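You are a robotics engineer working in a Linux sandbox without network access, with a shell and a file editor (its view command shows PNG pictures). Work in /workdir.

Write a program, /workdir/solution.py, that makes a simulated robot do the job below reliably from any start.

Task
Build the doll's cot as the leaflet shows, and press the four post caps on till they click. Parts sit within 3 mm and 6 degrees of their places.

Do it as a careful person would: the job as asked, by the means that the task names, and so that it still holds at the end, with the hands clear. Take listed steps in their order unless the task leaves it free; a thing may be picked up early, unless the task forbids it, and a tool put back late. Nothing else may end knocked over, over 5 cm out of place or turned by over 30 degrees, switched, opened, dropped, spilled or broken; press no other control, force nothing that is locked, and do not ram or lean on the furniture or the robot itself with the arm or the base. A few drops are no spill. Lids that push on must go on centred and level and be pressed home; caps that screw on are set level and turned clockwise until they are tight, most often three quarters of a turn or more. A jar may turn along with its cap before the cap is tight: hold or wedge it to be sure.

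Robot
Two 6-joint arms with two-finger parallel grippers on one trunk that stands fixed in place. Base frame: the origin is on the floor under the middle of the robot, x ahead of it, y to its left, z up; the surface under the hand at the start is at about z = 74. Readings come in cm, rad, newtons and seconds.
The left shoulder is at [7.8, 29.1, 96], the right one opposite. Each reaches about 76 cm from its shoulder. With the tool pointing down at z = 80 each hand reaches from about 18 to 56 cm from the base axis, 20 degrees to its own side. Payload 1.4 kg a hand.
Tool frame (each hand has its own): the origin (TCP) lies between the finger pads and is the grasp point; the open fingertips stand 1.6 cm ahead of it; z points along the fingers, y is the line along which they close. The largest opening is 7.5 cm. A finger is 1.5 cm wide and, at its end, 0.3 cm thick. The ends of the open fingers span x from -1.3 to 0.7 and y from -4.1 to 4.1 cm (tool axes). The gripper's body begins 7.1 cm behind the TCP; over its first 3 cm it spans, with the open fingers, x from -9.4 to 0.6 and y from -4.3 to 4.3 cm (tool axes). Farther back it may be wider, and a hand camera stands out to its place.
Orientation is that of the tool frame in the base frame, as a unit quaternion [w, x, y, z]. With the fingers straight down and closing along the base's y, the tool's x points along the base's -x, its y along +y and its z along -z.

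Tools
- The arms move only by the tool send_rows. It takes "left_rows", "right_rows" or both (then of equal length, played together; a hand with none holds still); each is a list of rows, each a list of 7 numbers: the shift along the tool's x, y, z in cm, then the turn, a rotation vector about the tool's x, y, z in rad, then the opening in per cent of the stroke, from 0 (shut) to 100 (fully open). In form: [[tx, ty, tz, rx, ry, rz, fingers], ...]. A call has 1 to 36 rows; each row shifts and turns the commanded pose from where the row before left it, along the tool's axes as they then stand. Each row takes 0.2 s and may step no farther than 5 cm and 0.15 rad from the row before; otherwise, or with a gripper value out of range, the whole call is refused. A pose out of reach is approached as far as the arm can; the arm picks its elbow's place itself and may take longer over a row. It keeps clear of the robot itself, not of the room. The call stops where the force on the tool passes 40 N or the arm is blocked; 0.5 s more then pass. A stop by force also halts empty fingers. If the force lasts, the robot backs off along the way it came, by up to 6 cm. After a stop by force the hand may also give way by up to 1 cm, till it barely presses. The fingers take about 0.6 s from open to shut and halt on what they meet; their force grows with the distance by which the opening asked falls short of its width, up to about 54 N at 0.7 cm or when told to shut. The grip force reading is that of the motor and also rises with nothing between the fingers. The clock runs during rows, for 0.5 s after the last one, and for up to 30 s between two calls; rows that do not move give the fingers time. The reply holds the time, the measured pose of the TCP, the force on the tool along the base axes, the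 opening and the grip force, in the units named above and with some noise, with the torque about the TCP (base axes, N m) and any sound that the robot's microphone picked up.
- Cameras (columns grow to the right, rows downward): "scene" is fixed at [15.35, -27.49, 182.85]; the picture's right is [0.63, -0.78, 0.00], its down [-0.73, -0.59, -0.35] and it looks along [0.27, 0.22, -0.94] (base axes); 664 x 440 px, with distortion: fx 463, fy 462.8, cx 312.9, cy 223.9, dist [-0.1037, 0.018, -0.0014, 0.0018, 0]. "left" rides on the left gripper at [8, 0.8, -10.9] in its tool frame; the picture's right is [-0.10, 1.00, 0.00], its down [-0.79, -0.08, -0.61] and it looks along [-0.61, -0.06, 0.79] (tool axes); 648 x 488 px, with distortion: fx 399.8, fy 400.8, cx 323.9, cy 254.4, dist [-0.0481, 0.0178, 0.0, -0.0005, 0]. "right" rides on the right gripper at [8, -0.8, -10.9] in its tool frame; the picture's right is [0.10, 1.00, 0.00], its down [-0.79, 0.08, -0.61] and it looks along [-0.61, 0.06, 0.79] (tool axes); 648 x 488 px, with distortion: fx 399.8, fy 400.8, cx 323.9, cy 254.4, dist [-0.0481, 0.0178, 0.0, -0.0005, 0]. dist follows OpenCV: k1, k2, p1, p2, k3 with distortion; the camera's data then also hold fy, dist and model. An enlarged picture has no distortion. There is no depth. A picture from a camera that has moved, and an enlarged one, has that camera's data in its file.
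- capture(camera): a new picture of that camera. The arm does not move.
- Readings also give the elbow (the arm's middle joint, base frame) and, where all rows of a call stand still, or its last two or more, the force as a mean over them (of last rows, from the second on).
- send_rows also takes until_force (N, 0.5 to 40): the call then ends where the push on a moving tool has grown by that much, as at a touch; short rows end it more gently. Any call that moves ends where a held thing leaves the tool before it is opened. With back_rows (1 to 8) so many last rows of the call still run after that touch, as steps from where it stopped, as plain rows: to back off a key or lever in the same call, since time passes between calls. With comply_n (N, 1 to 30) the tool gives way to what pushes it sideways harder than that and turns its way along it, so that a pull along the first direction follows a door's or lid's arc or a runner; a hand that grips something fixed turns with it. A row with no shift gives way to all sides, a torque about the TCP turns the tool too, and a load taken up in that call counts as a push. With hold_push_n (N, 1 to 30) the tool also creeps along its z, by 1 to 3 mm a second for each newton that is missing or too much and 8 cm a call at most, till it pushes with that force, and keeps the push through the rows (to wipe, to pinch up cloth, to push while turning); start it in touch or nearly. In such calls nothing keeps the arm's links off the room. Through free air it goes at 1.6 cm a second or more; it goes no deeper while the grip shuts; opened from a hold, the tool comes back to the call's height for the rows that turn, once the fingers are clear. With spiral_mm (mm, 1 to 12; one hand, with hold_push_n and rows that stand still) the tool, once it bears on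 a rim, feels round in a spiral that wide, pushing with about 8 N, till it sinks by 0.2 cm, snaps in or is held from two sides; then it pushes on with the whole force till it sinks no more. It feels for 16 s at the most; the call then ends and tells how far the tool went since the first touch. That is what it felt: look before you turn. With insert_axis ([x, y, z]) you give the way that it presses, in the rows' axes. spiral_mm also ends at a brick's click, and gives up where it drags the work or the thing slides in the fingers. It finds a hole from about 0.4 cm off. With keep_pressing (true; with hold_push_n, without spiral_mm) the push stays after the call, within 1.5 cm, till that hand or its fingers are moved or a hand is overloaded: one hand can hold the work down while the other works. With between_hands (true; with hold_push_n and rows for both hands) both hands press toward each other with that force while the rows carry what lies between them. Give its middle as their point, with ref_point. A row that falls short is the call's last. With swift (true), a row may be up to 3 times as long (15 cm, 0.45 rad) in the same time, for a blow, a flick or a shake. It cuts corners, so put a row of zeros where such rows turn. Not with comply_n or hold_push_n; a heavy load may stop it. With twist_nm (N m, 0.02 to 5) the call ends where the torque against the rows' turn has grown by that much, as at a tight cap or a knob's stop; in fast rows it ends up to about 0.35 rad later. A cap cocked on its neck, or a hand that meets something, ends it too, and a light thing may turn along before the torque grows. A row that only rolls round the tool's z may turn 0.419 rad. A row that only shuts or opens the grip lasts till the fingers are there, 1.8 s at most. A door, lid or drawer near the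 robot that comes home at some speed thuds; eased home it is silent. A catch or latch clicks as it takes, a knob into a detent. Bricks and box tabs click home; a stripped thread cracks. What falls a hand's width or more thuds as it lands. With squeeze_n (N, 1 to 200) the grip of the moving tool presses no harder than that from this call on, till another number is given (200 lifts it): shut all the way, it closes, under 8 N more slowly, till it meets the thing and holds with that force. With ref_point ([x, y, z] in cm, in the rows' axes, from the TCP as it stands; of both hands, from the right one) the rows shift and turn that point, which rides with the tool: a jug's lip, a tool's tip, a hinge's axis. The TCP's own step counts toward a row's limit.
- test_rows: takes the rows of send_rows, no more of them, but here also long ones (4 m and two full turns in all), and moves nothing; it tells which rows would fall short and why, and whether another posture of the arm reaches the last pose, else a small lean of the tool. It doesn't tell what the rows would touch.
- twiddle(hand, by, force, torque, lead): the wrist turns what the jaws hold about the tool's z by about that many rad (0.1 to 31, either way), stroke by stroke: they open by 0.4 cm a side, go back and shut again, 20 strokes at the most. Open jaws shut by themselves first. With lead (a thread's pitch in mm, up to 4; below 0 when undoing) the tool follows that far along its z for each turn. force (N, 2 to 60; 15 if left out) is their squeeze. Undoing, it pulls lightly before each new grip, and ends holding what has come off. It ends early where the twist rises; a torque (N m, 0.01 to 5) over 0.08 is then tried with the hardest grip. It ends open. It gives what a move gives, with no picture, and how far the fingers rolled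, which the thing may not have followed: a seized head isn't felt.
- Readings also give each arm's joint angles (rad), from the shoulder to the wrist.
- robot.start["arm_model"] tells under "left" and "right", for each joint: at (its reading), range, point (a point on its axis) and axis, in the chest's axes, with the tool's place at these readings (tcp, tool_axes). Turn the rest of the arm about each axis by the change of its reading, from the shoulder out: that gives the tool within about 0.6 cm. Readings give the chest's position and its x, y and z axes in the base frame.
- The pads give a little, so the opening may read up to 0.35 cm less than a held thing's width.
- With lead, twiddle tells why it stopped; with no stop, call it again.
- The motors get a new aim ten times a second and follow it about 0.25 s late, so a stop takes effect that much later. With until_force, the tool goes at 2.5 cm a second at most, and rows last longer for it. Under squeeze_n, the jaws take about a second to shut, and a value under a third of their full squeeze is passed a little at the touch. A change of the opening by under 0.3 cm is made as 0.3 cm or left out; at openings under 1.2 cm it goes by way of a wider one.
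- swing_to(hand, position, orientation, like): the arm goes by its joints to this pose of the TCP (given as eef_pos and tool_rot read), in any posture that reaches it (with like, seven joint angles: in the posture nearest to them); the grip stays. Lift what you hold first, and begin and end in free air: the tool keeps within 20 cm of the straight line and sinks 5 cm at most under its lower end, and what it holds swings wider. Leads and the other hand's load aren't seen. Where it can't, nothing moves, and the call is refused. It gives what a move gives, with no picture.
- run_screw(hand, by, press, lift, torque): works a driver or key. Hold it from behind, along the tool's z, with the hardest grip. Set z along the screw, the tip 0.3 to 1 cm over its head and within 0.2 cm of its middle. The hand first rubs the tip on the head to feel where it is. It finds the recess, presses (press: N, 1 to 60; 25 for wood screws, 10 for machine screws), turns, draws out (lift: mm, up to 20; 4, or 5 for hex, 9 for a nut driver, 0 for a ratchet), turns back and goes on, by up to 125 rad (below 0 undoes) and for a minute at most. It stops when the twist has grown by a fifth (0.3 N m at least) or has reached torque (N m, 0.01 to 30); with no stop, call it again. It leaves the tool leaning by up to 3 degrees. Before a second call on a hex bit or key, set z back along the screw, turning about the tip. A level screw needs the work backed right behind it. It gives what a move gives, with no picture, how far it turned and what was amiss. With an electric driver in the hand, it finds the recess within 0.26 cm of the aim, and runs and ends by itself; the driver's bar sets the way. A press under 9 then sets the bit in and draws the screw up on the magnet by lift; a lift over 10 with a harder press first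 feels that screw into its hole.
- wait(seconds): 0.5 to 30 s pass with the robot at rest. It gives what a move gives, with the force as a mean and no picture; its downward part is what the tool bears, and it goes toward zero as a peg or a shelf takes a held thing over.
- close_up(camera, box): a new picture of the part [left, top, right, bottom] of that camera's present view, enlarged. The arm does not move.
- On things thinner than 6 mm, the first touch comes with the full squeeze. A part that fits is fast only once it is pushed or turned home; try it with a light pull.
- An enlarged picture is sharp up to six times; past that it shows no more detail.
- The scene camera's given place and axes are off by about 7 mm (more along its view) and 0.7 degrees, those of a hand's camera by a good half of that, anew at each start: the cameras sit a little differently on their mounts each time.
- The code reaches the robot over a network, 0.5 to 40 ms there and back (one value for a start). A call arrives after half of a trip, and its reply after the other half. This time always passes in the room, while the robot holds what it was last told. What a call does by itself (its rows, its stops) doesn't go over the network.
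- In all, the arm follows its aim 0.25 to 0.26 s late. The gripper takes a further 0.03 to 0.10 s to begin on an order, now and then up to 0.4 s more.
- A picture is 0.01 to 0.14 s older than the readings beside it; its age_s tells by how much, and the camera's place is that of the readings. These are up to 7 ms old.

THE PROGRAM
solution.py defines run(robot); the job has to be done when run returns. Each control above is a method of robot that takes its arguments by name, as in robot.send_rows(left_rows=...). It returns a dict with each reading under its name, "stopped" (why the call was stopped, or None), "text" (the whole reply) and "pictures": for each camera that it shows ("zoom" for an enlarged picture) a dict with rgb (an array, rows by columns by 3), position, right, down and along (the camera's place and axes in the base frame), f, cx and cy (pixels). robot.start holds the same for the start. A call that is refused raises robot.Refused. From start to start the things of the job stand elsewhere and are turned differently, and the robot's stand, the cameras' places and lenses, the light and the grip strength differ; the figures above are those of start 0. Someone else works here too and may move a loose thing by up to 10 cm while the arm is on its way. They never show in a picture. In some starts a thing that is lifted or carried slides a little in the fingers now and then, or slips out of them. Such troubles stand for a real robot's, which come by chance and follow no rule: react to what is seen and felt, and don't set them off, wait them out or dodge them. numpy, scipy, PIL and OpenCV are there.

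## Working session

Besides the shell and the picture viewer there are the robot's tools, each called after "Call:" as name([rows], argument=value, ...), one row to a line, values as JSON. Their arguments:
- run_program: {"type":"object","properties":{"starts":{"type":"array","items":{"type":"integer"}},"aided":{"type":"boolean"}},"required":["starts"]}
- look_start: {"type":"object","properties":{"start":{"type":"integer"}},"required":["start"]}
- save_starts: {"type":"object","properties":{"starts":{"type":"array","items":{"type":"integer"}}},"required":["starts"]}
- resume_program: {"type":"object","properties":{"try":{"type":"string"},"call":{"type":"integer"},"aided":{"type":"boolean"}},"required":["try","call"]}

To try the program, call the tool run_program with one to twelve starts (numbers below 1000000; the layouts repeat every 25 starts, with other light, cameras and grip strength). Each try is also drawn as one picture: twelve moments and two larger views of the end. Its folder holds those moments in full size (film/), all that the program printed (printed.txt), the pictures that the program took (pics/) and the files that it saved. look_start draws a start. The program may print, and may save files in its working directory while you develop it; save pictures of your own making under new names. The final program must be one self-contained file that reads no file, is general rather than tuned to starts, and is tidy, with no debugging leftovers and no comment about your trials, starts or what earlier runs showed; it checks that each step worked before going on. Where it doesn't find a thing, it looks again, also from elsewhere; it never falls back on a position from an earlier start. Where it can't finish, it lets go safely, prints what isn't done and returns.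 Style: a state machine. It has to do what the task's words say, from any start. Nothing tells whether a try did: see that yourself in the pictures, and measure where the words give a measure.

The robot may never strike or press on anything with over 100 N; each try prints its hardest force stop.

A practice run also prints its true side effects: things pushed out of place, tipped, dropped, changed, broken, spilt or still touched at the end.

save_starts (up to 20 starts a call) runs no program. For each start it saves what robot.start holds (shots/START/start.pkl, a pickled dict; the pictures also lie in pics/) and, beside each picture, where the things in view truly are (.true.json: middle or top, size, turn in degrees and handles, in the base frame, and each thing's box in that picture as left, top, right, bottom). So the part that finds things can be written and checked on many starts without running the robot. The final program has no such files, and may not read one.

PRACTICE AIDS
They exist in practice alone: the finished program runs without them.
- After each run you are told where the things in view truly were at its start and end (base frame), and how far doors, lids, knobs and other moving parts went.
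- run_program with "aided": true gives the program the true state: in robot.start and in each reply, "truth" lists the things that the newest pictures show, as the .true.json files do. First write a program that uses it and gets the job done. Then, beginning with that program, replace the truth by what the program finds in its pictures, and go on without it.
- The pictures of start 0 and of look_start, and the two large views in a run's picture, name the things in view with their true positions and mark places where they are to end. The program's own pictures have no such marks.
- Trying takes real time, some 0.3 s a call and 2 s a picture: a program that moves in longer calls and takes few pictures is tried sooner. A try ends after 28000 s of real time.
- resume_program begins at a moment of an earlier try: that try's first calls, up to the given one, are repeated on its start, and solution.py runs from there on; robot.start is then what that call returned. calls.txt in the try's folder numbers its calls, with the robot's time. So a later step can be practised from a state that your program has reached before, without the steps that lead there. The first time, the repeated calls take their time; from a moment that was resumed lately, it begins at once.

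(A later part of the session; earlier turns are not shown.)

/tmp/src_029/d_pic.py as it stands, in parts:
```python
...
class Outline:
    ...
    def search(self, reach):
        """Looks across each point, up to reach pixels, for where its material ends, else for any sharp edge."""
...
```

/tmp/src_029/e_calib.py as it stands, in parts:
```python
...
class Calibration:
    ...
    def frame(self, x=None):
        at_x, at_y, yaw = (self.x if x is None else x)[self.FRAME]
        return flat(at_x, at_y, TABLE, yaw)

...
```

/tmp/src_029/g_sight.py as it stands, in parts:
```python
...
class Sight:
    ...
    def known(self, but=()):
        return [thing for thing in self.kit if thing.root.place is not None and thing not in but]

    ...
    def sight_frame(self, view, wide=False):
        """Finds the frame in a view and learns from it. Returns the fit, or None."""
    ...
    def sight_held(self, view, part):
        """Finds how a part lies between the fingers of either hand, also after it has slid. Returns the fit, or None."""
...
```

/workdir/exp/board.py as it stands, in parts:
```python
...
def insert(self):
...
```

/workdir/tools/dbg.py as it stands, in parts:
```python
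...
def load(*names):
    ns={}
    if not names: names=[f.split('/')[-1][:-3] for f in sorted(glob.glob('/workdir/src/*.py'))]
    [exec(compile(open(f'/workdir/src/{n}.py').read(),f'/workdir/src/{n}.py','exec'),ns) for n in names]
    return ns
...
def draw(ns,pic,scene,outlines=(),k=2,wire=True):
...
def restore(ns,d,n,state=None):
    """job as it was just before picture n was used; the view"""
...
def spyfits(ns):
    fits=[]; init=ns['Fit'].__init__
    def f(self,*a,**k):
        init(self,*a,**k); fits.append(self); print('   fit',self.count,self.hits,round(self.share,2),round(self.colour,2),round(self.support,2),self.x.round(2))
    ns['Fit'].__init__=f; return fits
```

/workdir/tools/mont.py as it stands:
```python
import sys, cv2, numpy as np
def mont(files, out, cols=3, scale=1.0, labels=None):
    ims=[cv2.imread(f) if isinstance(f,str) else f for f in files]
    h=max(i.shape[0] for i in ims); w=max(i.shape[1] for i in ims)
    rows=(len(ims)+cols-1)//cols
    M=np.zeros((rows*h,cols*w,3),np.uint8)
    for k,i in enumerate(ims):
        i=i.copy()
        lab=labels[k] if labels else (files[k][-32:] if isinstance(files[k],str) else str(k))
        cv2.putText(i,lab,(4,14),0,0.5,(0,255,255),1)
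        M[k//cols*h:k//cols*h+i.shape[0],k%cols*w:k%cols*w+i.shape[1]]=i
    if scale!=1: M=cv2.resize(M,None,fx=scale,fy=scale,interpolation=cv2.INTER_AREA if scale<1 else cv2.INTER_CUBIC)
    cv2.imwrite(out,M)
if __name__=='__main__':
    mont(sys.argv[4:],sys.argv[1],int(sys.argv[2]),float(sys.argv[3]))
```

```bash
cd /workdir && awk -F'[][ ]' '$2>=790 && $2<=1330' runs/029_start139/log.txt | cut -c1-200 | head -170
```

```text
[791 p178 109s] frame in 178 right 117 0.79 0.51 0.43 x=0.9 [39.593  3.998  1.566]
[791 p178 109s]   held in 178 n=166 0.91 0.70 0.73 x=0.2 [-0.024  0.013  0.041  0.     0.002 -0.001] ERR (array([-0.17, -0.06, -0.08]), 2)
[791 p178 109s] == enter
[797 p179 111s] frame in 179 right None [39.593  3.998  1.566]
[797 p179 111s]   held in 179 n=166 0.90 0.63 0.78 x=0.1 [-0.028  0.015  0.047  0.     0.002 -0.001] ERR (array([-0.31, -0.25, -0.01]), 1)
[801 p181 115s] frame in 180 left None [39.593  3.998  1.566]
[801 p181 115s] frame in 181 right None [39.593  3.998  1.566]
[801 p181 115s]   held in 181 n=166 0.90 0.65 0.75 x=0.1 [-0.031  0.016  0.049  0.     0.002 -0.001] ERR (array([-0.34, -0.21, -0.01]), 1)
[801 p181 115s] TROUBLE the frame is out of sight
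[801 p181 115s] == recover
[804 p181 115s] == choose
[804 p181 115s] == carry right top rail [45.  4.] to [ 0.   6.4 13.5] pitch 0.75 at [0.  0.  1.7] cost 2.6
[807 p182 115s] frame in 182 right 249 0.74 0.71 0.58 x=1.3 [39.609  3.981  1.566]
[808 p183 115s]   held in 183 n=166 0.92 0.84 0.73 x=0.2 [-0.033  0.015  0.054 -0.     0.002 -0.002] ERR (array([-0.19, -0.15,  0.14]), 21)
[810 p184 115s] frame in 184 right 100 0.72 0.67 0.59 x=0.8 [39.612  3.984  1.566]
[810 p184 116s]   held in 184 n=166 0.92 0.82 0.82 x=0.4 [-0.034  0.013  0.066  0.     0.002 -0.002] ERR (array([-0.13, -0.05,  0.04]), 1)
[810 p184 116s] == enter
[816 p185 116s] frame in 185 right 103 0.70 0.61 0.55 x=0.7 [39.615  3.985  1.566]
[816 p185 116s]   held in 185 n=166 0.94 0.79 0.86 x=0.3 [-0.036  0.014  0.075  0.001  0.002 -0.003] ERR (array([-0.11, -0.1 ,  0.09]), 1)
[816 p185 116s] miss [ 0.193  0.038  0.121  0.003 -0.134 -0.034] seen [ 0.21   0.011  0.112 -0.001 -0.127 -0.044]
[821 p186 116s] frame in 186 right 101 0.62 0.53 0.22 x=0.8 [39.617  3.985  1.566]
[821 p186 116s]   held in 186 n=166 0.93 0.79 0.86 x=0.2 [-0.04   0.014  0.082  0.001  0.003 -0.003] ERR (array([-0.14, -0.12,  0.13]), 1)
[821 p186 116s] miss [ 0.058 -0.041 -0.031 -0.026 -0.023 -0.063] seen [ 0.079 -0.061 -0.027 -0.023 -0.018 -0.075]
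[826 p186 116s]   press -1.5416873374997664
[826 p186 116s] == seat
[827 p186 116s]   down 0.11869054031150483
[828 p186 116s]   home -0.07227987333638453 [0.0, -2.2, 8.1] 
[831 p186 116s] == check
[832 p187 116s] frame in 187 right 299 0.88 0.86 0.45 x=1.6 [39.594  3.998  1.566]
[832 p187 116s] placed 180 0.98 [-0.002 -0.01   0.014  0.009  0.003 -0.001] (array([-0.1,  0. ,  0. ]), 0) 0.98 other 177 177 [-0.005 -0.081  0.037  0.009  0.006 -0.001]
[832 p187 116s] == go_on
[832 p187 116s] == choose
[832 p187 117s] == approach right top rail [ 41. -35.] to [-0.  -6.4 13.5] pitch 0.45 at [ 4.6 -0.   1.8] cost 5.6
[836 p188 117s] frame in 188 right None [39.594  3.998  1.566]
[836 p188 117s]   loose top rail 188 n=300 0.92 0.91 0.83 x=0.4
[838 p189 117s] frame in 189 right None [39.594  3.998  1.566]
[838 p189 117s]   loose top rail 189 n=232 0.99 0.99 0.93 x=0.2
[838 p189 117s] change [-0.164 -0.207  0.015  0.     0.003 -0.006]
[838 p189 117s] == grip
[840 p189 117s] descent [ 0.205  0.092  0.068 -0.003 -0.026  0.005]
[843 p189 117s] grasp miss [ 0.054 -0.016  0.003  0.016  0.01   0.005]
[845 p189 117s] opening 2.13 2.2
[846 p189 117s] == carry right top rail [ 41. -35.] to [-0.  -6.4 13.5] pitch 0.45 at [ 4.6 -0.   1.8] cost 5.6
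[850 p190 117s] frame in 190 right 301 0.78 0.77 0.52 x=2.1 [39.527  4.007  1.567]
[851 p191 118s]   held in 191 n=223 0.95 0.90 0.33 x=1.3 [ 0.102  0.018 -0.004 -0.005 -0.005 -0.008] ERR (array([-0.13, -0.19,  0.05]), 15)
[853 p192 118s] frame in 192 right 332 0.88 0.80 0.30 x=1.6 [39.503  4.011  1.569]
[853 p192 118s]   held in 192 n=223 0.95 0.92 0.34 x=0.4 [ 0.122  0.016 -0.01  -0.004 -0.005 -0.008] ERR (array([-0.25, -0.22, -0.  ]), 1)
[853 p192 118s] == enter
[859 p193 118s] frame in 193 right 331 0.89 0.76 0.29 x=1.3 [39.516  4.01   1.569]
[859 p193 118s]   held in 193 n=224 0.93 0.91 0.47 x=0.2 [ 0.133  0.016 -0.018 -0.004 -0.006 -0.008] ERR (array([-0.34, -0.22, -0.01]), 1)
[859 p193 118s] miss [ 0.187  0.276  0.15   0.067 -0.112  0.017] seen [ 0.285  0.238  0.108  0.066 -0.118  0.001]
[864 p194 119s] frame in 194 right 328 0.88 0.75 0.45 x=0.6 [39.519  4.008  1.569]
[864 p194 119s]   held in 194 n=224 0.96 0.95 0.59 x=0.2 [ 0.139  0.016 -0.021 -0.004 -0.006 -0.008] ERR (array([-0.41, -0.18, -0.02]), 1)
[864 p194 119s] miss [-0.009  0.118 -0.027  0.048 -0.023 -0.015] seen [ 0.018  0.109  0.018  0.052 -0.03  -0.02 ]
[869 p195 119s] frame in 195 right 326 0.88 0.79 0.48 x=0.7 [39.523  4.008  1.569]
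[869 p195 119s]   held in 195 n=224 0.96 0.95 0.60 x=0.1 [ 0.142  0.015 -0.023 -0.003 -0.006 -0.008] ERR (array([-0.44, -0.19, -0.01]), 1)
[869 p195 119s] miss [-0.098  0.04  -0.083 -0.007  0.018  0.011] seen [-0.091  0.038 -0.092 -0.005  0.026  0.014]
[874 p195 119s]   press -0.12693199578566805
[877 p196 119s] frame in 196 right 341 0.89 0.83 0.30 x=0.8 [39.496  4.022  1.572]
[877 p196 119s]   held in 196 n=220 0.95 0.93 0.60 x=0.2 [ 0.146  0.015 -0.025 -0.003 -0.005 -0.008] ERR (array([-0.3 , -0.18,  0.01]), 1)
[883 p197 120s] frame in 197 right 327 0.90 0.76 0.53 x=0.7 [39.506  4.037  1.571]
[883 p197 120s]   held in 197 n=224 0.96 0.94 0.60 x=0.1 [ 0.15   0.016 -0.03  -0.003 -0.005 -0.008] ERR (array([-0.27, -0.14,  0.05]), 1)
[883 p197 120s] miss [ 0.127  0.035  0.187  0.064 -0.047  0.005] seen [ 0.165  0.07   0.254  0.081 -0.066  0.001]
[888 p198 120s] frame in 198 right 327 0.88 0.76 0.43 x=1.1 [39.519  4.029  1.571]
[888 p198 120s]   held in 198 n=224 0.96 0.95 0.75 x=0.2 [ 0.152  0.016 -0.032 -0.002 -0.005 -0.008] ERR (array([-0.42, -0.15, -0.02]), 1)
[888 p198 120s] miss [-0.097  0.088 -0.119  0.002  0.041  0.009] seen [-0.05   0.015 -0.177 -0.008  0.058 -0.004]
[893 p198 120s]   press -0.0810611347655481
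[896 p199 120s] frame in 199 right 335 0.88 0.81 0.27 x=0.7 [39.488  4.059  1.573]
[896 p199 120s]   held in 199 n=223 0.95 0.94 0.81 x=0.2 [ 0.155  0.016 -0.035 -0.002 -0.005 -0.007] ERR (array([-0.41, -0.15,  0.01]), 1)
[902 p200 120s] frame in 200 right 331 0.89 0.75 0.44 x=0.4 [39.483  4.064  1.573]
[902 p200 120s]   held in 200 n=223 0.96 0.94 0.88 x=0.2 [ 0.157  0.015 -0.04  -0.001 -0.005 -0.007] ERR (array([-0.34, -0.18,  0.02]), 1)
[902 p200 120s] miss [ 0.183  0.026 -0.044  0.055 -0.088  0.002] seen [ 0.179  0.043 -0.02   0.06  -0.092  0.008]
[907 p201 121s] frame in 201 right 334 0.90 0.80 0.47 x=0.6 [39.474  4.072  1.573]
[907 p201 121s]   held in 201 n=223 0.96 0.94 0.88 x=0.3 [ 0.159  0.014 -0.043 -0.001 -0.005 -0.007] ERR (array([-0.28, -0.15, -0.01]), 1)
[907 p201 121s] miss [-0.072 -0.139 -0.173 -0.041  0.082 -0.026] seen [-0.103 -0.119 -0.19  -0.041  0.094 -0.017]
[912 p202 121s] frame in 202 right 326 0.90 0.77 0.56 x=0.8 [39.47   4.078  1.573]
[912 p202 121s]   held in 202 n=223 0.97 0.95 0.88 x=0.2 [ 0.162  0.013 -0.048 -0.    -0.005 -0.006] ERR (array([-0.37, -0.18,  0.  ]), 1)
[912 p202 121s] miss [-0.028 -0.061 -0.028  0.018  0.038 -0.012] seen [-0.034 -0.031 -0.001  0.027  0.033 -0.001]
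[917 p202 121s]   press -0.13386868974696142
[920 p203 121s] frame in 203 right 338 0.87 0.79 0.25 x=0.8 [39.497  4.079  1.574]
[920 p203 121s]   held in 203 n=222 0.95 0.93 0.88 x=0.3 [ 0.166  0.013 -0.05  -0.    -0.004 -0.006] ERR (array([-0.37, -0.19,  0.01]), 1)
[926 p204 121s] frame in 204 right 325 0.87 0.70 0.41 x=0.8 [39.487  4.088  1.573]
[926 p204 122s]   held in 204 n=222 0.97 0.95 0.88 x=0.4 [ 0.167  0.014 -0.052  0.    -0.005 -0.006] ERR (array([-0.39, -0.18,  0.07]), 1)
[926 p204 122s] miss [ 0.168  0.163  0.239  0.045 -0.116 -0.007] seen [ 0.174  0.189  0.329  0.053 -0.139 -0.003]
[928 p205 122s] frame in 205 right 325 0.88 0.75 0.47 x=0.8 [39.469  4.104  1.573]
[928 p205 122s]   held in 205 n=223 0.98 0.96 0.88 x=0.2 [ 0.168  0.015 -0.051  0.    -0.005 -0.006] ERR (array([-0.35, -0.2 ,  0.02]), 1)
[928 p205 122s] miss [-0.009  0.017 -0.01   0.011  0.007  0.012] seen [-0.048  0.048 -0.015  0.004  0.015  0.017]
[933 p205 122s]   press -0.16552670473659248
[936 p206 122s] frame in 206 right 334 0.88 0.78 0.48 x=0.6 [39.492  4.094  1.574]
[936 p206 122s]   held in 206 n=222 0.97 0.95 0.88 x=0.3 [ 0.168  0.017 -0.05   0.001 -0.006 -0.006] ERR (array([-0.47, -0.17,  0.02]), 1)
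[942 p207 122s] frame in 207 right 330 0.84 0.70 0.44 x=0.6 [39.489  4.095  1.573]
[942 p207 122s]   held in 207 n=223 0.96 0.95 0.88 x=0.7 [ 0.165  0.018 -0.051  0.001 -0.008 -0.005] ERR (array([-0.4 , -0.29,  0.07]), 0)
[942 p207 122s] miss [ 0.094  0.068 -0.022  0.022 -0.047  0.067] seen [ 0.116  0.053  0.027  0.011 -0.06   0.057]
[947 p208 123s] frame in 208 right 330 0.89 0.76 0.45 x=0.8 [39.498  4.099  1.574]
[947 p208 123s]   held in 208 n=223 0.96 0.95 0.88 x=0.4 [ 0.164  0.019 -0.049  0.001 -0.008 -0.005] ERR (array([-0.41, -0.17, -0.05]), 1)
[947 p208 123s] miss [ 0.108 -0.019  0.108  0.047 -0.043 -0.016] seen [ 0.128 -0.037  0.051  0.027 -0.032 -0.014]
[952 p209 123s] frame in 209 right 327 0.89 0.75 0.41 x=1.0 [39.517  4.082  1.573]
[952 p209 123s]   held in 209 n=222 0.97 0.95 0.81 x=0.7 [ 0.163  0.02  -0.05   0.002 -0.01  -0.005] ERR (array([-0.45, -0.2 ,  0.02]), 1)
[952 p209 123s] miss [-0.057  0.079  0.203  0.025  0.002 -0.006] seen [ 0.004 -0.002  0.179  0.001  0.009 -0.032]
[957 p209 123s]   press -0.08792030649411231
[960 p210 123s] frame in 210 right 335 0.88 0.81 0.27 x=1.1 [39.439  4.111  1.574]
[960 p210 123s]   held in 210 n=222 0.95 0.95 0.81 x=0.4 [ 0.164  0.021 -0.047  0.002 -0.011 -0.005] ERR (array([-0.44, -0.25,  0.06]), 1)
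[966 p211 123s] frame in 211 right 335 0.85 0.70 0.48 x=1.1 [39.461  4.106  1.573]
[966 p211 124s]   held in 211 n=222 0.95 0.94 0.83 x=0.3 [ 0.166  0.022 -0.046  0.003 -0.011 -0.005] ERR (array([-0.43, -0.22,  0.  ]), 1)
[966 p211 124s] miss [ 0.104  0.112  0.246  0.053 -0.113  0.027] seen [ 0.184  0.085  0.301  0.058 -0.129  0.009]
[971 p212 124s] frame in 212 right 339 0.89 0.78 0.37 x=0.6 [39.466  4.109  1.573]
[971 p212 124s]   held in 212 n=222 0.98 0.97 0.88 x=0.2 [ 0.167  0.023 -0.043  0.003 -0.012 -0.005] ERR (array([-0.42, -0.2 ,  0.01]), 1)
[971 p212 124s] miss [ 0.104  0.073  0.03   0.034 -0.029 -0.025] seen [ 0.102  0.072 -0.008  0.024 -0.014 -0.018]
[976 p213 124s] frame in 213 right 332 0.89 0.76 0.44 x=1.3 [39.449  4.12   1.574]
[976 p213 124s]   held in 213 n=222 0.96 0.96 0.81 x=0.2 [ 0.169  0.023 -0.046  0.003 -0.012 -0.005] ERR (array([-0.38, -0.19,  0.08]), 1)
[976 p213 124s] miss [ 0.264  0.06   0.179  0.07  -0.084 -0.034] seen [ 0.21   0.132  0.221  0.075 -0.089 -0.011]
[981 p213 124s]   press -0.15856159663425728
[984 p214 124s] frame in 214 right 333 0.88 0.78 0.30 x=1.1 [39.504  4.113  1.571]
[984 p214 124s]   held in 214 n=222 0.97 0.96 0.88 x=0.3 [ 0.17   0.023 -0.042  0.004 -0.012 -0.005] ERR (array([-0.45, -0.17,  0.07]), 1)
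[990 p215 125s] frame in 215 right 331 0.88 0.74 0.32 x=0.7 [39.491  4.12   1.572]
[990 p215 125s]   held in 215 n=222 0.98 0.97 0.88 x=0.1 [ 0.172  0.023 -0.045  0.004 -0.012 -0.005] ERR (array([-0.43, -0.18,  0.03]), 1)
[990 p215 125s] miss [ 0.154  0.089  0.122  0.044 -0.063 -0.002] seen [ 0.119  0.138  0.168  0.05  -0.069  0.023]
[995 p216 125s] frame in 216 right 343 0.88 0.75 0.33 x=1.8 [39.464  4.149  1.573]
[995 p216 125s]   held in 216 n=222 0.97 0.96 0.88 x=0.1 [ 0.173  0.022 -0.047  0.004 -0.012 -0.005] ERR (array([-0.46, -0.25,  0.1 ]), 1)
[995 p216 125s] miss [-0.085 -0.055 -0.245 -0.01   0.11  -0.03 ] seen [-0.16   0.056 -0.2    0.004  0.107  0.003]
[1000 p217 125s] frame in 217 right 331 0.88 0.76 0.43 x=1.0 [39.475  4.145  1.572]
[1000 p217 125s]   held in 217 n=222 0.97 0.96 0.88 x=0.1 [ 0.174  0.022 -0.049  0.005 -0.012 -0.006] ERR (array([-0.56, -0.22,  0.08]), 1)
[1000 p217 125s] miss [ 0.034  0.091 -0.153 -0.012  0.003  0.056] seen [ 0.079  0.061 -0.176 -0.021  0.     0.045]
[1005 p217 125s]   press -0.1597117763489848
[1008 p218 126s] frame in 218 right 340 0.86 0.77 0.26 x=0.7 [39.472  4.141  1.574]
[1008 p218 126s]   held in 218 n=222 0.95 0.94 0.88 x=0.3 [ 0.175  0.02  -0.055  0.005 -0.012 -0.006] ERR (array([-0.48, -0.25,  0.04]), 1)
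[1011 p219 126s] frame in 219 right 347 0.89 0.77 0.38 x=1.0 [39.438  4.175  1.574]
[1011 p219 126s]   held in 219 n=222 0.97 0.96 0.88 x=0.2 [ 0.178  0.02  -0.059  0.005 -0.012 -0.006] ERR (array([-0.46, -0.24,  0.06]), 0)
[1011 p219 126s] miss [ 0.021  0.002  0.028 -0.002 -0.028 -0.026] seen [-0.034  0.058  0.045 -0.    -0.025 -0.023]
[1016 p219 126s]   press -0.07636815502571892
[1019 p220 126s] frame in 220 right 333 0.87 0.78 0.33 x=0.6 [39.438  4.169  1.573]
[1019 p220 126s]   held in 220 n=221 0.97 0.95 0.88 x=0.5 [ 0.179  0.018 -0.066  0.005 -0.013 -0.005] ERR (array([-0.44, -0.2 , -0.01]), 1)
[1025 p221 127s] frame in 221 right 337 0.88 0.76 0.28 x=0.6 [39.481  4.05   1.57 ]
[1025 p221 127s]   held in 221 n=222 0.98 0.97 0.88 x=0.3 [ 0.182  0.018 -0.069  0.005 -0.014 -0.005] ERR (array([-0.46, -0.23,  0.05]), 1)
[1025 p221 127s] miss [ 0.192  0.215  0.197  0.097 -0.113  0.047] seen [ 0.274  0.069  0.254  0.103 -0.128 -0.005]
[1028 p222 127s] frame in 222 right 333 0.88 0.76 0.26 x=1.0 [39.516  4.047  1.571]
[1028 p222 127s]   held in 222 n=221 0.96 0.94 0.88 x=0.2 [ 0.186  0.018 -0.072  0.005 -0.014 -0.005] ERR (array([-0.51, -0.2 ,  0.02]), 1)
[1028 p222 127s] miss [ 0.033  0.008 -0.006  0.024  0.017  0.01 ] seen [ 0.095  0.012 -0.015  0.023  0.01   0.019]
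[1033 p222 127s]   press -0.09539162582959193
[1036 p223 127s] frame in 223 right 339 0.88 0.79 0.24 x=0.5 [39.499  4.069  1.572]
[1036 p223 127s]   held in 223 n=218 0.98 0.97 0.88 x=0.4 [ 0.188  0.018 -0.07   0.005 -0.013 -0.005] ERR (array([-0.44, -0.18,  0.05]), 1)
[1042 p224 127s] frame in 224 right 349 0.89 0.75 0.35 x=0.7 [39.519  4.066  1.572]
[1042 p224 128s]   held in 224 n=222 0.97 0.96 0.88 x=0.3 [ 0.19   0.018 -0.071  0.005 -0.013 -0.006] ERR (array([-0.47, -0.22,  0.07]), 1)
[1042 p224 128s] miss [ 0.146  0.197  0.248  0.104 -0.085  0.034] seen [ 0.183  0.18   0.236  0.11  -0.085  0.022]
[1047 p225 128s] frame in 225 right 347 0.88 0.75 0.41 x=0.5 [39.523  4.07   1.572]
[1047 p225 128s]   held in 225 n=222 0.98 0.97 0.88 x=0.2 [ 0.19   0.018 -0.073  0.005 -0.012 -0.006] ERR (array([-0.49, -0.18,  0.06]), 1)
[1047 p225 128s] miss [ 0.009  0.08   0.044  0.031  0.032 -0.007] seen [ 0.016  0.092  0.047  0.039  0.028 -0.002]
[1052 p225 128s]   press -0.03968020705971753
[1055 p226 128s] frame in 226 right 335 0.88 0.80 0.28 x=0.5 [39.501  4.066  1.573]
[1055 p226 128s]   held in 226 n=221 0.97 0.96 0.88 x=0.3 [ 0.19   0.017 -0.077  0.005 -0.013 -0.005] ERR (array([-0.46, -0.19,  0.08]), 0)
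[1055 p226 128s] TROUBLE the top rail does not go in
[1055 p226 128s] == recover
[1057 p226 128s] == choose
[1057 p226 128s] == carry right top rail [46.  4.] to [-0.  -6.4 13.5] pitch 0.45 at [ 4.6 -0.   1.8] cost 6.7
[1059 p227 129s] frame in 227 right 317 0.81 0.79 0.50 x=2.2 [39.515  3.921  1.569]
[1060 p228 129s]   held in 228 n=220 0.98 0.91 0.88 x=0.3 [ 0.189  0.019 -0.081  0.005 -0.013 -0.005] ERR (array([-0.21, -0.16,  0.14]), 14)
[1062 p229 129s] frame in 229 right 339 0.89 0.81 0.30 x=0.9 [39.516  3.927  1.57 ]
[1062 p229 129s]   held in 229 n=221 0.97 0.97 0.88 x=0.2 [ 0.19   0.018 -0.081  0.005 -0.013 -0.005] ERR (array([-0.37, -0.2 ,  0.05]), 1)
[1062 p229 129s] == enter
[1069 p230 129s] frame in 230 right 347 0.91 0.84 0.52 x=1.4 [39.499  3.956  1.571]
[1069 p230 129s]   held in 230 n=221 0.98 0.97 0.88 x=0.3 [ 0.19   0.017 -0.084  0.005 -0.013 -0.005] ERR (array([-0.33, -0.21,  0.05]), 0)
[1069 p230 129s] miss [-0.143  0.022 -0.319 -0.032  0.04   0.006] seen [-0.208  0.13  -0.245 -0.021  0.031  0.029]
[1074 p231 129s] frame in 231 right 334 0.87 0.77 0.40 x=1.4 [39.472  3.984  1.571]
[1074 p231 130s]   held in 231 n=221 0.98 0.97 0.88 x=0.3 [ 0.191  0.017 -0.088  0.005 -0.014 -0.005] ERR (array([-0.26, -0.16,  0.05]), 0)
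[1074 p231 130s] miss [ 0.241  0.073 -0.113 -0.014 -0.07  -0.012] seen [ 0.141  0.154 -0.143 -0.026 -0.052  0.017]
[1079 p232 130s] frame in 232 right 338 0.84 0.74 0.36 x=0.5 [39.477  3.984  1.571]
[1079 p232 130s]   held in 232 n=221 0.98 0.96 0.88 x=0.8 [ 0.192  0.017 -0.091  0.006 -0.016 -0.005] ERR (array([-0.45, -0.28,  0.06]), 1)
[1079 p232 130s] miss [ 0.189  0.269 -0.06   0.088 -0.168  0.045] seen [ 0.233  0.257 -0.062  0.068 -0.18   0.039]
[1084 p232 130s]   press -0.06680423339524566
[1087 p233 130s] frame in 233 right 339 0.89 0.82 0.27 x=0.8 [39.526  3.991  1.571]
```

```bash
cd /workdir && cat > /tmp/v1.py <<'E'
import sys; sys.path.insert(0,'tools')
from dbg import *
ns=load()
d=sys.argv[1]; n=int(sys.argv[2])
job,view=restore(ns,d,n)
fits=spyfits(ns)
V=pickle.load(open(d+'/views.pk','rb')); v=[v for v in V if v['pic']==n][0]
f=job.sight.sight_frame(view)
part=job.held
g=job.sight.sight_held(view,part)
scene=view.scene(job.sight.known())
im=draw(ns,view.picture,scene,k=2)
cv2.imwrite('/tmp/a.png',im)
print(view.truth)
print(ns['to_vec'](job.frame.pose), ns['to_vec'](part.pose), ns['apply'](part.pose,(0,0,.7)))
E
python3 /tmp/v1.py runs/029_start139 205 | cut -c1-2500; cat src/d_pic.py
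```

```text
   fit 326 290 0.89 0.75 0.48 [ 0.43  0.34  0.41  0.05 -0.09 -0.24]
   fit 223 218 0.98 0.96 0.88 [ 0.01 -0.02  0.03  0.04  0.21 -0.12]
[{'name': 'cot frame', 'centre': [40.3, 3.7, 82.0], 'size': [26.0, 15.0, 16.0], 'yaw': 90.0, 'tilt': 0, 'foot_top_z': [74.0, 90.0]}, {'name': 'bed slat', 'centre': [40.4, 10.5, 78.3], 'size': [3.6, 10.4, 1.0], 'yaw': 90.0, 'tilt': 0, 'foot_top_z': [77.8, 78.8]}, {'name': 'bed slat', 'centre': [40.2, 3.7, 78.3], 'size': [3.6, 10.4, 1.0], 'yaw': -90.0, 'tilt': 0, 'foot_top_z': [77.8, 78.8]}, {'name': 'bed slat', 'centre': [40.2, -3.1, 78.3], 'size': [3.6, 10.4, 1.0], 'yaw': -90.0, 'tilt': 0, 'foot_top_z': [77.8, 78.8]}, {'name': 'headboard', 'centre': [40.2, -8.2, 84.4], 'size': [0.6, 11.5, 10.8], 'yaw': -90.0, 'tilt': 0, 'foot_top_z': [79.0, 89.8]}, {'name': 'footboard', 'centre': [40.3, 15.6, 82.9], 'size': [0.6, 11.5, 7.8], 'yaw': -90.0, 'tilt': 0, 'foot_top_z': [79.0, 86.8]}, {'name': 'cot spindle', 'centre': [33.8, 1.4, 83.2], 'size': [1.2, 1.2, 10.7], 'yaw': 112.0, 'tilt': 0, 'foot_top_z': [77.9, 88.6]}, {'name': 'cot spindle', 'centre': [33.9, 10.7, 83.2], 'size': [1.2, 1.2, 10.7], 'yaw': 135.0, 'tilt': 0, 'foot_top_z': [77.9, 88.6]}, {'name': 'cot spindle', 'centre': [33.9, 6.1, 83.2], 'size': [1.2, 1.2, 10.7], 'yaw': 157.0, 'tilt': 0, 'foot_top_z': [77.9, 88.6]}, {'name': 'cot spindle', 'centre': [46.6, -3.2, 83.2], 'size': [1.2, 1.2, 10.7], 'yaw': -157.0, 'tilt': 0, 'foot_top_z': [77.9, 88.6]}, {'name': 'cot spindle', 'centre': [46.7, 10.6, 83.2], 'size': [1.2, 1.2, 10.7], 'yaw': 89.0, 'tilt': 0, 'foot_top_z': [77.9, 88.6]}, {'name': 'cot spindle', 'centre': [33.8, -3.1, 83.2], 'size': [1.2, 1.2, 10.7], 'yaw': 180.0, 'tilt': 0, 'foot_top_z': [77.9, 88.6]}, {'name': 'cot spindle', 'centre': [46.7, 6.0, 83.2], 'size':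 [1.2, 1.2, 10.7], 'yaw': 113.0, 'tilt': 0, 'foot_top_z': [77.9, 88.6]}, {'name': 'cot spindle', 'centre': [46.7, 1.4, 83.2], 'size': [1.2, 1.2, 10.7], 'yaw': 113.0, 'tilt': 0, 'foot_top_z': [77.9, 88.6]}, {'name': 'top rail', 'centre': [46.5, 4.1, 91.2], 'size': [26.0, 2.2, 1.4], 'yaw': 90.0, 'tilt': 1, 'foot_top_z': [90.4, 92.0]}, {'name': 'top rail', 'centre': [33.9, 3.8, 88.2], 'size': [26.0, 2.2, 1.4], 'yaw': 90.0, 'tilt': 0, 'foot_top_z': [87.5, 88.9]}]
[39.469  4.1   74.     0.     0.     1.573] [45.868  4.18  90.518  0.001 -0.001 -1.57 ] [45.867  4.18  91.218]


# ---------------------------------------------------------------- pictures


def ramp(value, zero, one):
    return np.clip((value - zero) / (one - zero), 0, 1)


def chroma(rgb):
    """Warmth (red over blue), greenness and brightness, all logarithmic."""
    r, g, b = np.moveaxis(np.log(np.maximum(rgb, 0) + 6), -1, 0)
    return r - b, g - (r + b) / 2, (r + g + b) / 3


class Picture:
    """A picture with its lens."""

    def __init__(self, data, grey=None):
        self.rgb = np.asarray(data["rgb"], np.float32)
        self.height, self.width = self.rgb.shape[:2]
        self.f = np.array([data["f"], data.get("fy", data["f"])], float)
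        self.centre = np.array([data["cx"], data["cy"]], float)
        self.dist = np.asarray(data.get("dist", np.zeros(5)), float)
        self.grey = self.find_grey() if grey is None else grey
        self.masks = {}

    def find_grey(self):
        """The colour cast, taken from the many grey things in view."""
        warm, green, bright = chroma(cv2.resize(self.rgb, None, fx=0.2, fy=0.2, interpolation=cv2.INTER_AREA))
        grey = np.array([-0.08, 0.02])
        for width in (0.3, 0.15, 0.12):
            near = (abs(warm - grey[0]) < width) & (abs(green - grey[1]) < 0.08) & (bright < 5.4)
            if near.any():
                grey = np.array([np.median(warm[near]), np.median(green[near])])
        return grey

    def bend(self, xy):
        k1, k2, p1, p2, k3 = self.dist
        x, y = xy[..., 0], xy[..., 1]
        r2 = np.minimum(x * x + y * y, 2.0)
        k = 1 + r2 * (k1 + r2 * (k2 + r2 * k3))
        return np.stack([x * k + 2 * p1 * x * y + p2 * (r2 + 2 * x * x),
                         y * k + 2 * p2 * x * y + p1 * (r2 + 2 * y * y)], -1)

    def project(self, points):
        return self.bend(points[..., :2] / np.maximum(points[..., 2:], 0.5)) * self.f + self.centre

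    def rays(self, pixels):
        bent = (np.asarray(pixels, float) - self.centre) / self.f
        xy = bent.copy()
        for _ in range(6):
            xy += bent - self.bend(xy)
        return unit(np.concatenate([xy, np.ones_like(xy[..., :1])], -1))

    def inside(self, pixels, margin=0.0):
        return ((pixels >= margin) & (pixels <= [self.width - 1 - margin, self.height - 1 - margin])).all(-1)

    def sample(self, pixels):
        at = np.asarray(pixels, np.float32)
        return cv2.remap(self.rgb, at[..., 0], at[..., 1], cv2.INTER_CUBIC, borderMode=cv2.BORDER_REPLICATE)

    def likeness(self, material, rgb):
        """Grows by about one from the surroundings to the material."""
        warm, green, bright = chroma(rgb)
        warm, green = warm - self.grey[0], green - self.grey[1]
        if material == WOOD:
            return ramp(warm, 0.12, 0.45) * ramp(green, -0.1, -0.02)
        if material == BROWN:
            return ramp(warm, 0.1, 0.35) * ramp(green, -0.2, -0.12)
        if material == BLUE:
            return ramp(warm, -0.1, -0.27)
        if material == YELLOW:
            return ramp(warm, 0.2, 0.5) * ramp(green - 0.15 * warm, 0.03, 0.09)
        if material == PINK:
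            return ramp(green, -0.06, -0.16)
        if material == GREEN:
            return ramp(green - 0.3 * np.maximum(warm, 0), 0.05, 0.14)
        tint = np.minimum(np.hypot(np.maximum(abs(warm) - 0.1, 0), 2 * np.maximum(abs(green) - 0.03, 0)), 0.5)
        if material == WHITE:
            return 1.6 * bright - 2.5 * tint
        if material == METAL:
            return -1.6 * bright - 2.0 * tint
        return -1.2 * bright

    def mask(self, material, shrink):
        """The likeness of each pixel of a picture that is so many times smaller."""
        if (material, shrink) not in self.masks:
            small = cv2.resize(self.rgb, None, fx=1 / shrink, fy=1 / shrink, interpolation=cv2.INTER_AREA)
            self.masks[material, shrink] = cv2.GaussianBlur(self.likeness(material, small).astype(np.float32), (0, 0), 0.8)
        return self.masks[material, shrink]

    def cover(self, scene, shrink):
        """Which pixels of a picture that is so many times smaller the scene's bodies cover."""
        covered = np.zeros((self.height // shrink, self.width // shrink), np.uint8)
        for body, T in scene:
            for solid in body.solids:
                corners = apply(T, solid.corners)
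                if (corners[:, 2] > 1).sum() > 2:
                    pixels = np.clip(self.project(corners[corners[:, 2] > 1]), -3000, 3000) / shrink
                    cv2.fillConvexPoly(covered, cv2.convexHull(pixels.astype(np.int32)), 1)
        return cv2.dilate(covered, np.ones((3, 3), np.uint8)) > 0


class Outline:
    """Points on the visible edges of one body of a scene, and where the picture shows them.

    They lie on its silhouette and its creases. The `faint` ones have the same material on both sides.
    """

    def __init__(self, picture, scene, index, most=700):
        body, T = scene[index]
        self.picture, self.index = picture, index
        points, normals = apply(T, body.samples[:, :3]), body.samples[:, 6:].reshape(-1, 2, 3) @ T[:3, :3].T
        facing = (np.einsum("nij,nj->ni", normals, points) < 0).sum(1)
        creases = body.creases & (facing == 2)
        pixels = picture.project(points)
        keep = np.flatnonzero(((facing == 1) | creases) & (points[:, 2] > 2) & picture.inside(pixels, 4))
        if len(keep) > 3 * most:
            keep = keep[np.linspace(0, len(keep) - 1, 3 * most).astype(int)]
        points, pixels, creases = points[keep], pixels[keep], creases[keep]
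        along = unit(picture.project(points + 0.02 * body.samples[keep, 3:6] @ T[:3, :3].T) - pixels)
        across = along[:, ::-1] * [1, -1]
        across *= np.where(((picture.project(points + 0.02 * normals[keep].sum(1)) - pixels) * across).sum(1) < 0, -1, 1)[:, None]
        probes = np.vstack([pixels + d * across for d in (-0.3, -2.0 - 2.0 * creases[:, None], 1.0, 3.0 + creases[:, None])])
        depth, material = (v.reshape(4, -1) for v in cast(scene, picture.rays(probes)))
        own = body.materials[keep]
        seen = (depth[0] > np.linalg.norm(points, axis=1) - 0.9) & (material[:2] == own).all(0)
        alike, behind = material[2:] == own, depth[2:].min(0) - np.minimum(depth[0], 1e3)
        seen &= (behind > -0.9) & np.where(creases, alike.all(0), ~alike.any(0) | (behind > 1.5))
        self.points, self.materials, self.faint = body.samples[keep[seen], :3], own[seen], alike.any(0)[seen]
        self.blur = np.hypot(0.9, 0.025 * picture.f[0] / points[seen, 2])
        self.pixels, self.across = pixels[seen], across[seen]
        self.found, self.coloured, self.targets = np.zeros(seen.sum(), bool), np.zeros(seen.sum(), bool), self.pixels

    def search(self, reach):
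        """Looks across each point, up to reach pixels, for where its material ends, else for any sharp edge."""
        if not len(self.points):
            return self
        step, half = 0.5, int(2 * reach) + 9
        offsets = np.arange(-half, half + 1) * step
        at = self.pixels[:, None] + offsets[:, None] * self.across[:, None]
        aside = self.across[:, None, ::-1] * [1, -1]
        rgb = sum(self.picture.sample(at + k * aside) for k in (-1, 0, 1)) / 3
        like = np.zeros(rgb.shape[:2])
        for material in np.unique(self.materials):
            like[self.materials == material] = self.picture.likeness(material, rgb[self.materials == material])
        like, logs = (ndimage.gaussian_filter1d(v, 1.0, axis=1) for v in (like, np.log(np.maximum(rgb, 0) + 20)))
        drop = (like[:, 6:-12] - like[:, 12:-6]) * ~self.faint[:, None]
        sharp = np.linalg.norm(1.5 * (logs[:, 6:-12] - logs[:, 12:-6]) - 0.5 * (logs[:, :-18] - logs[:, 18:]), axis=2)
        usable = self.picture.inside(at[:, 9:-9], 2)
        strength = (np.tanh(drop) + 0.4 * np.tanh(sharp / 0.2)) * usable * np.exp(-0.5 * (offsets[9:-9] / (reach + 1)) ** 2)
        rows, best = np.arange(len(at)), strength.argmax(1)
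        self.coloured = (usable & (drop > 0.3))[rows, best]
        self.found = self.coloured | (usable & (sharp > 0.09) & (drop > -0.3))[rows, best]
        window = rgb[rows[:, None], best[:, None] + np.arange(2, 17)]
        contrast = unit(window[:, 1:4].mean(1) - window[:, -4:-1].mean(1))
        slope = np.maximum(-np.diff(np.einsum("nkc,nc->nk", window, contrast), axis=1), 0)
        places, middle = np.arange(-6.5, 7) * step, np.zeros(len(best))
        for _ in range(3):
            weight = slope ** 2 * np.exp(-0.5 * ((places - middle[:, None]) / 1.3) ** 2) + 1e-9
            middle = weight @ places / weight.sum(1)
        self.targets = self.pixels + (offsets[best + 9] + middle)[:, None] * self.across
        return self

    def misses(self, T):
        """How far the found edges lie from the body's outline at this pose; one is what blur and rounded edges explain."""
        return ((self.picture.project(apply(T, self.points)) - self.targets) * self.across).sum(1) / self.blur


def joined(outlines, name):
    return np.concatenate([getattr(outline, name) for outline in outlines])


class Fit:
    """Moves the first bodies of `scene_of(x)` till their outlines lie on the picture's edges.

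    x is drawn to zero with the spreads `sigma`; `reaches` are the search widths in turn. `share` is the part of
    the outlines that the picture confirms, `colour` the part that has the right colour too, and `support` the
    share for the way of moving that is confirmed least.
    """

    def __init__(self, picture, scene_of, sigma, reaches=(12, 6, 3, 2), tracked=1, start=None):
        sigma = np.asarray(sigma, float)
        self.x = np.zeros(len(sigma)) if start is None else start
        held = np.diag(sigma ** -2.0)
        for reach in reaches:
            scene = scene_of(self.x)
            self.outlines = [Outline(picture, scene, i).search(reach) for i in range(tracked)]
            found, coloured, faint = (joined(self.outlines, name) for name in ("found", "coloured", "faint"))
            trust, miss = np.where(coloured, 0.25, 0.1 * found), self.misses(scene)
            slope = np.array([self.misses(scene_of(self.x + 1e-4 * e)) - miss for e in np.diag(sigma)]).T / (1e-4 * sigma)
            for scale in (reach / 2, reach / 4, max(reach / 6, 0.5)):
                weight = trust / (1 + (miss / scale) ** 2) ** 2 / max(scale, 1.0) ** 2
                self.info = slope.T @ (slope * weight[:, None]) + held
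                self.x = self.x - np.linalg.solve(self.info, slope.T @ (weight * miss) + held @ self.x)
                miss = self.misses(scene_of(self.x))
        self.scene = scene_of(self.x)
        hit = found & (abs(miss) < 1.2)
        due = hit | ~faint
        self.count, self.hits, self.share = due.sum(), hit.sum(), hit.sum() / max(due.sum(), 1)
        self.colour = (hit & coloured).sum() / max((~faint).sum(), 1)
        self.support = linalg.eigh(slope[hit].T @ slope[hit] + held, slope[due].T @ slope[due] + held, eigvals_only=True)[0]

    def misses(self, scene):
        return np.concatenate([o.misses(scene[o.index][1]) for o in self.outlines])

    def good(self, count, share=0.5, support=0.2):
        return self.count >= count and self.share >= share and self.colour >= 0.75 * share and self.support >= support


def slide(picture, scene, reach=60, rolls=(0.0,), shrink=2, tracked=1):
    """The turn before the camera that best lays the first bodies' outlines on their colours, and its score."""
    outlines = [Outline(picture, scene, i, most=200) for i in range(tracked)]
    pixels, across, materials, faint = (joined(outlines, name) for name in ("pixels", "across", "materials", "faint"))
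    used = np.flatnonzero((materials != HOLE) & ~faint)
    if len(used) < 10:
        return np.eye(4), 0.0
    used = used[np.linspace(0, len(used) - 1, min(len(used), 500 // shrink)).astype(int)]
    pixels, across, materials = pixels[used], across[used], materials[used]
    r = max(int(reach / shrink), 1)
    pad = r + 80 // shrink
    masks = {material: np.pad(picture.mask(material, shrink), pad, mode="edge") for material in set(materials)}
    middle, best = pixels.mean(0), (-np.inf,)

    def patch(material, at):
        return masks[material][at[1] - r:at[1] + r + 1, at[0] - r:at[0] + r + 1]

    for roll in rolls:
        R = turn(z=roll)[:2, :2]
        turned = middle + (pixels - middle) @ R.T
        inner, outer = (((turned + 0.5 + d * shrink * across @ R.T) // shrink).astype(int) + pad for d in (-1.4, 1.4))
        score = sum(np.minimum(patch(m, i) - patch(m, o), 1) for m, i, o in zip(materials, inner, outer)) / len(used)
        v, u = np.unravel_index(score.argmax(), score.shape)
        if score[v, u] > best[0]:
            best = (float(score[v, u]), roll, middle + shrink * np.array([u - r, v - r]))
    score, roll, reached = best
    was, now = picture.rays(middle), picture.rays(reached)
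    return turn(*(now * roll)) @ turn(*np.cross(was, now)), score
```

View /tmp/a.png

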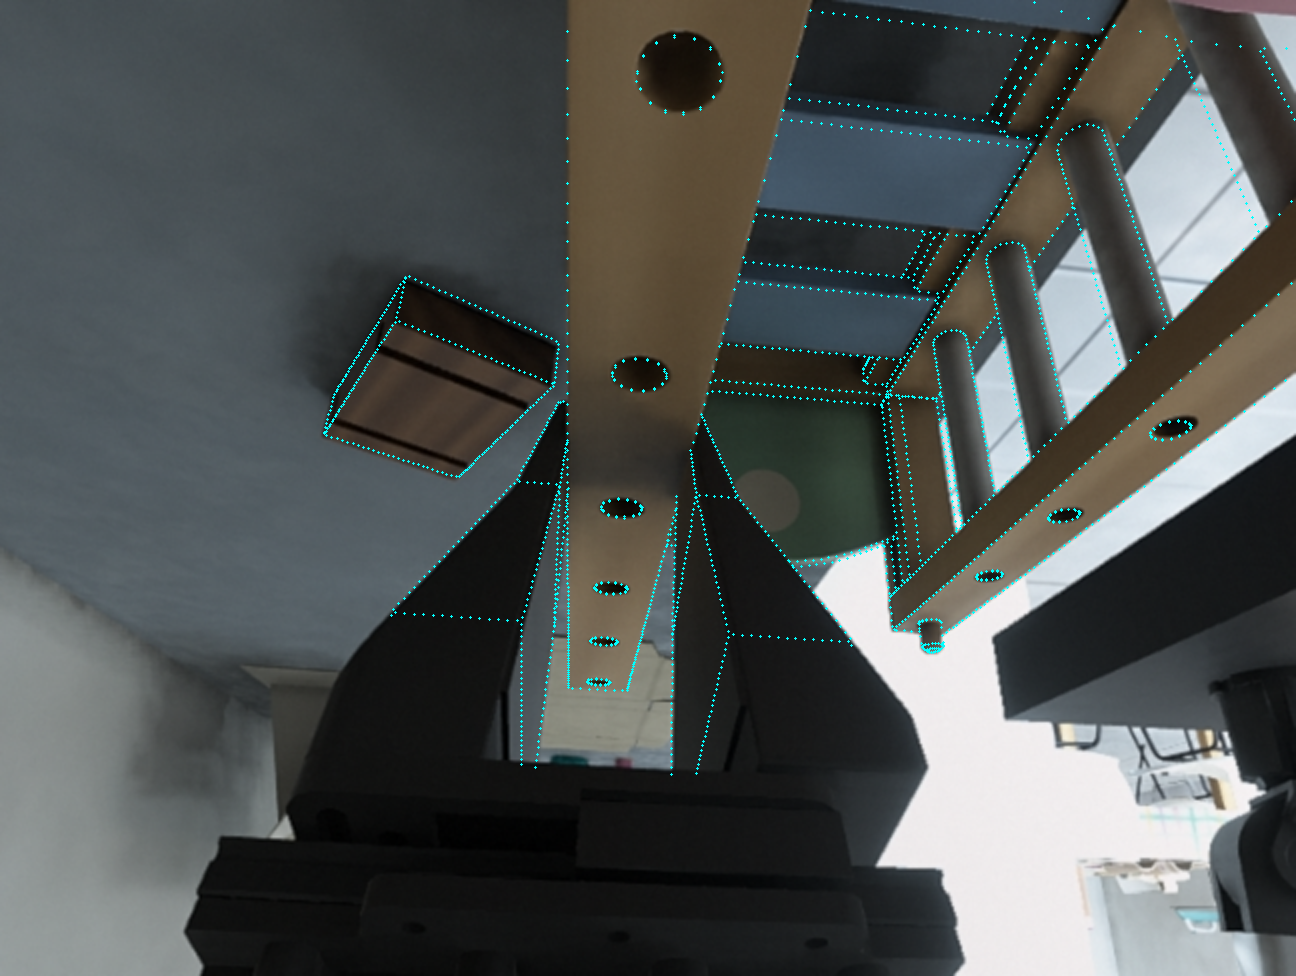

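```bash
cd /workdir && cat > /tmp/errs.py <<'E'
import re,glob,sys,numpy as np
for d in sorted(glob.glob('runs/02[89]_start*')):
    cur=None; out=[]
    for l in open(d+'/log.txt'):
        m=re.search(r'== carry (\w+) (.*?) \[(.*?)\] to \[(.*?)\] pitch (\S+) at \[(.*?)\]',l)
        if m: cur=dict(h=m[1][0],k=m[2],to=m[4].split(),p=m[5],at=m[6].split(),pr=[]); out.append(cur); err=None
        m=re.search(r'ERR \(array\(\[(.*?)\]\)',l)
        if m: err=[float(x) for x in m[1].split(',')]
        m=re.search(r'frame in \d+ \w+ (\d+) (\S+) (\S+) (\S+)',l)
        if m: fr=m.groups()
        m=re.search(r'press \[?\s*(\S+)',l)
        if m and cur and '==' not in l: cur['pr'].append((err,float(m[1].strip(']')),fr))
    for c in out:
        if sys.argv[1] in c['k'] and c['pr']: print(d[5:],c['h'],c['to'][:2],c['p'],c['at'][0],'n',len(c['pr']),'first',c['pr'][0][0],c['pr'][0][2],'last',c['pr'][-1][0])
E
python3 /tmp/errs.py rail | head -50
```

```text
028_start105 r ['0.', '-6.4'] 0.45 0. n 1 first [-0.21, -0.13, -0.07] ('147', '0.84', '0.73', '0.75') last [-0.21, -0.13, -0.07]
028_start105 r ['0.', '6.4'] 0.00 0. n 1 first [-0.12, -0.13, 0.13] ('350', '0.91', '0.90', '0.56') last [-0.12, -0.13, 0.13]
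028_start108 r ['0.', '-6.4'] 0.75 0. n 1 first [0.05, 0.01, -0.02] ('118', '0.87', '0.81', '0.79') last [0.05, 0.01, -0.02]
028_start108 r ['0.', '6.4'] 0.00 0. n 1 first [0.04, 0.04, 0.05] ('353', '0.94', '0.92', '0.60') last [0.04, 0.04, 0.05]
028_start113 r ['-0.', '6.4'] 0.15 0. n 1 first [-0.16, 0.01, -0.01] ('182', '0.92', '0.79', '0.83') last [-0.16, 0.01, -0.01]
028_start113 r ['0.', '-6.4'] 0.30 0. n 1 first [-0.07, -0.0, 0.13] ('319', '0.96', '0.92', '0.80') last [-0.07, -0.0, 0.13]
028_start115 r ['0.', '-6.4'] 0.15 0. n 1 first [0.08, -0.07, -0.01] ('177', '0.81', '0.67', '0.69') last [0.08, -0.07, -0.01]
028_start115 r ['-0.', '6.4'] 0.30 0. n 1 first [-0.06, -0.09, 0.0] ('255', '0.95', '0.89', '0.89') last [-0.06, -0.09, 0.0]
028_start116 r ['-0.', '-6.4'] 0.30 0. n 2 first [0.09, -0.03, -0.03] ('167', '0.83', '0.81', '0.70') last [-0.03, -0.01, -0.06]
028_start116 r ['0.', '6.4'] 0.15 0. n 1 first [-0.06, -0.11, 0.06] ('340', '0.89', '0.85', '0.55') last [-0.06, -0.11, 0.06]
029_start117 r ['0.', '-6.4'] 0.15 0. n 1 first [0.06, -0.04, 0.04] ('181', '0.94', '0.82', '0.80') last [0.06, -0.04, 0.04]
029_start117 r ['0.', '6.4'] 0.00 0. n 1 first [-0.01, -0.08, 0.11] ('362', '0.97', '0.92', '0.75') last [-0.01, -0.08, 0.11]
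029_start120 r ['-0.', '-6.4'] 0.45 0. n 1 first [0.0, -0.05, 0.06] ('174', '0.98', '0.97', '0.95') last [0.0, -0.05, 0.06]
029_start120 r ['0.', '6.4'] 0.30 0. n 2 first [0.05, -0.03, 0.04] ('304', '0.97', '0.94', '0.84') last [-0.04, 0.04, 0.04]
029_start122 r ['0.', '-6.4'] 0.15 0. n 1 first [0.18, 0.01, -0.06] ('179', '0.84', '0.67', '0.69') last [0.18, 0.01, -0.06]
029_start122 r ['0.', '6.4'] 0.15 0. n 1 first [0.1, 0.0, 0.02] ('330', '0.94', '0.91', '0.74') last [0.1, 0.0, 0.02]
029_start123 r ['0.', '-6.4'] 0.75 4.6 n 1 first [0.02, -0.04, 0.0] ('119', '0.86', '0.58', '0.23') last [0.02, -0.04, 0.0]
029_start123 r ['-0.', '6.4'] 0.30 0. n 1 first [-0.12, -0.11, -0.01] ('298', '0.98', '0.88', '0.85') last [-0.12, -0.11, -0.01]
029_start131 r ['0.', '-6.4'] 0.45 0. n 7 first [-0.06, 0.01, 0.0] ('148', '0.86', '0.70', '0.78') last [-0.11, 0.05, -0.02]
029_start131 r ['0.', '6.4'] 0.00 0. n 1 first [0.03, -0.07, 0.09] ('324', '0.98', '0.98', '0.77') last [0.03, -0.07, 0.09]
029_start135 r ['0.', '-6.4'] 0.75 0. n 1 first [-0.04, -0.07, -0.08] ('111', '0.79', '0.78', '0.51') last [-0.04, -0.07, -0.08]
029_start135 r ['-0.', '6.4'] 0.30 0. n 1 first [-0.18, -0.04, 0.12] ('294', '0.92', '0.81', '0.54') last [-0.18, -0.04, 0.12]
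029_start139 r ['0.', '6.4'] 0.75 0. n 1 first [-0.14, -0.12, 0.13] ('101', '0.62', '0.53', '0.22') last [-0.14, -0.12, 0.13]
029_start139 r ['-0.', '-6.4'] 0.45 4.6 n 10 first [-0.44, -0.19, -0.01] ('326', '0.88', '0.79', '0.48') last [-0.49, -0.18, 0.06]
029_start139 r ['-0.', '-6.4'] 0.45 4.6 n 10 first [-0.45, -0.28, 0.06] ('338', '0.84', '0.74', '0.36') last [-0.34, -0.2, 0.07]
029_start139 r ['0.', '-6.4'] 0.75 4.6 n 3 first [-0.15, -0.16, -0.04] ('281', '0.87', '0.53', '0.29') last [-0.11, -0.07, 0.03]
```

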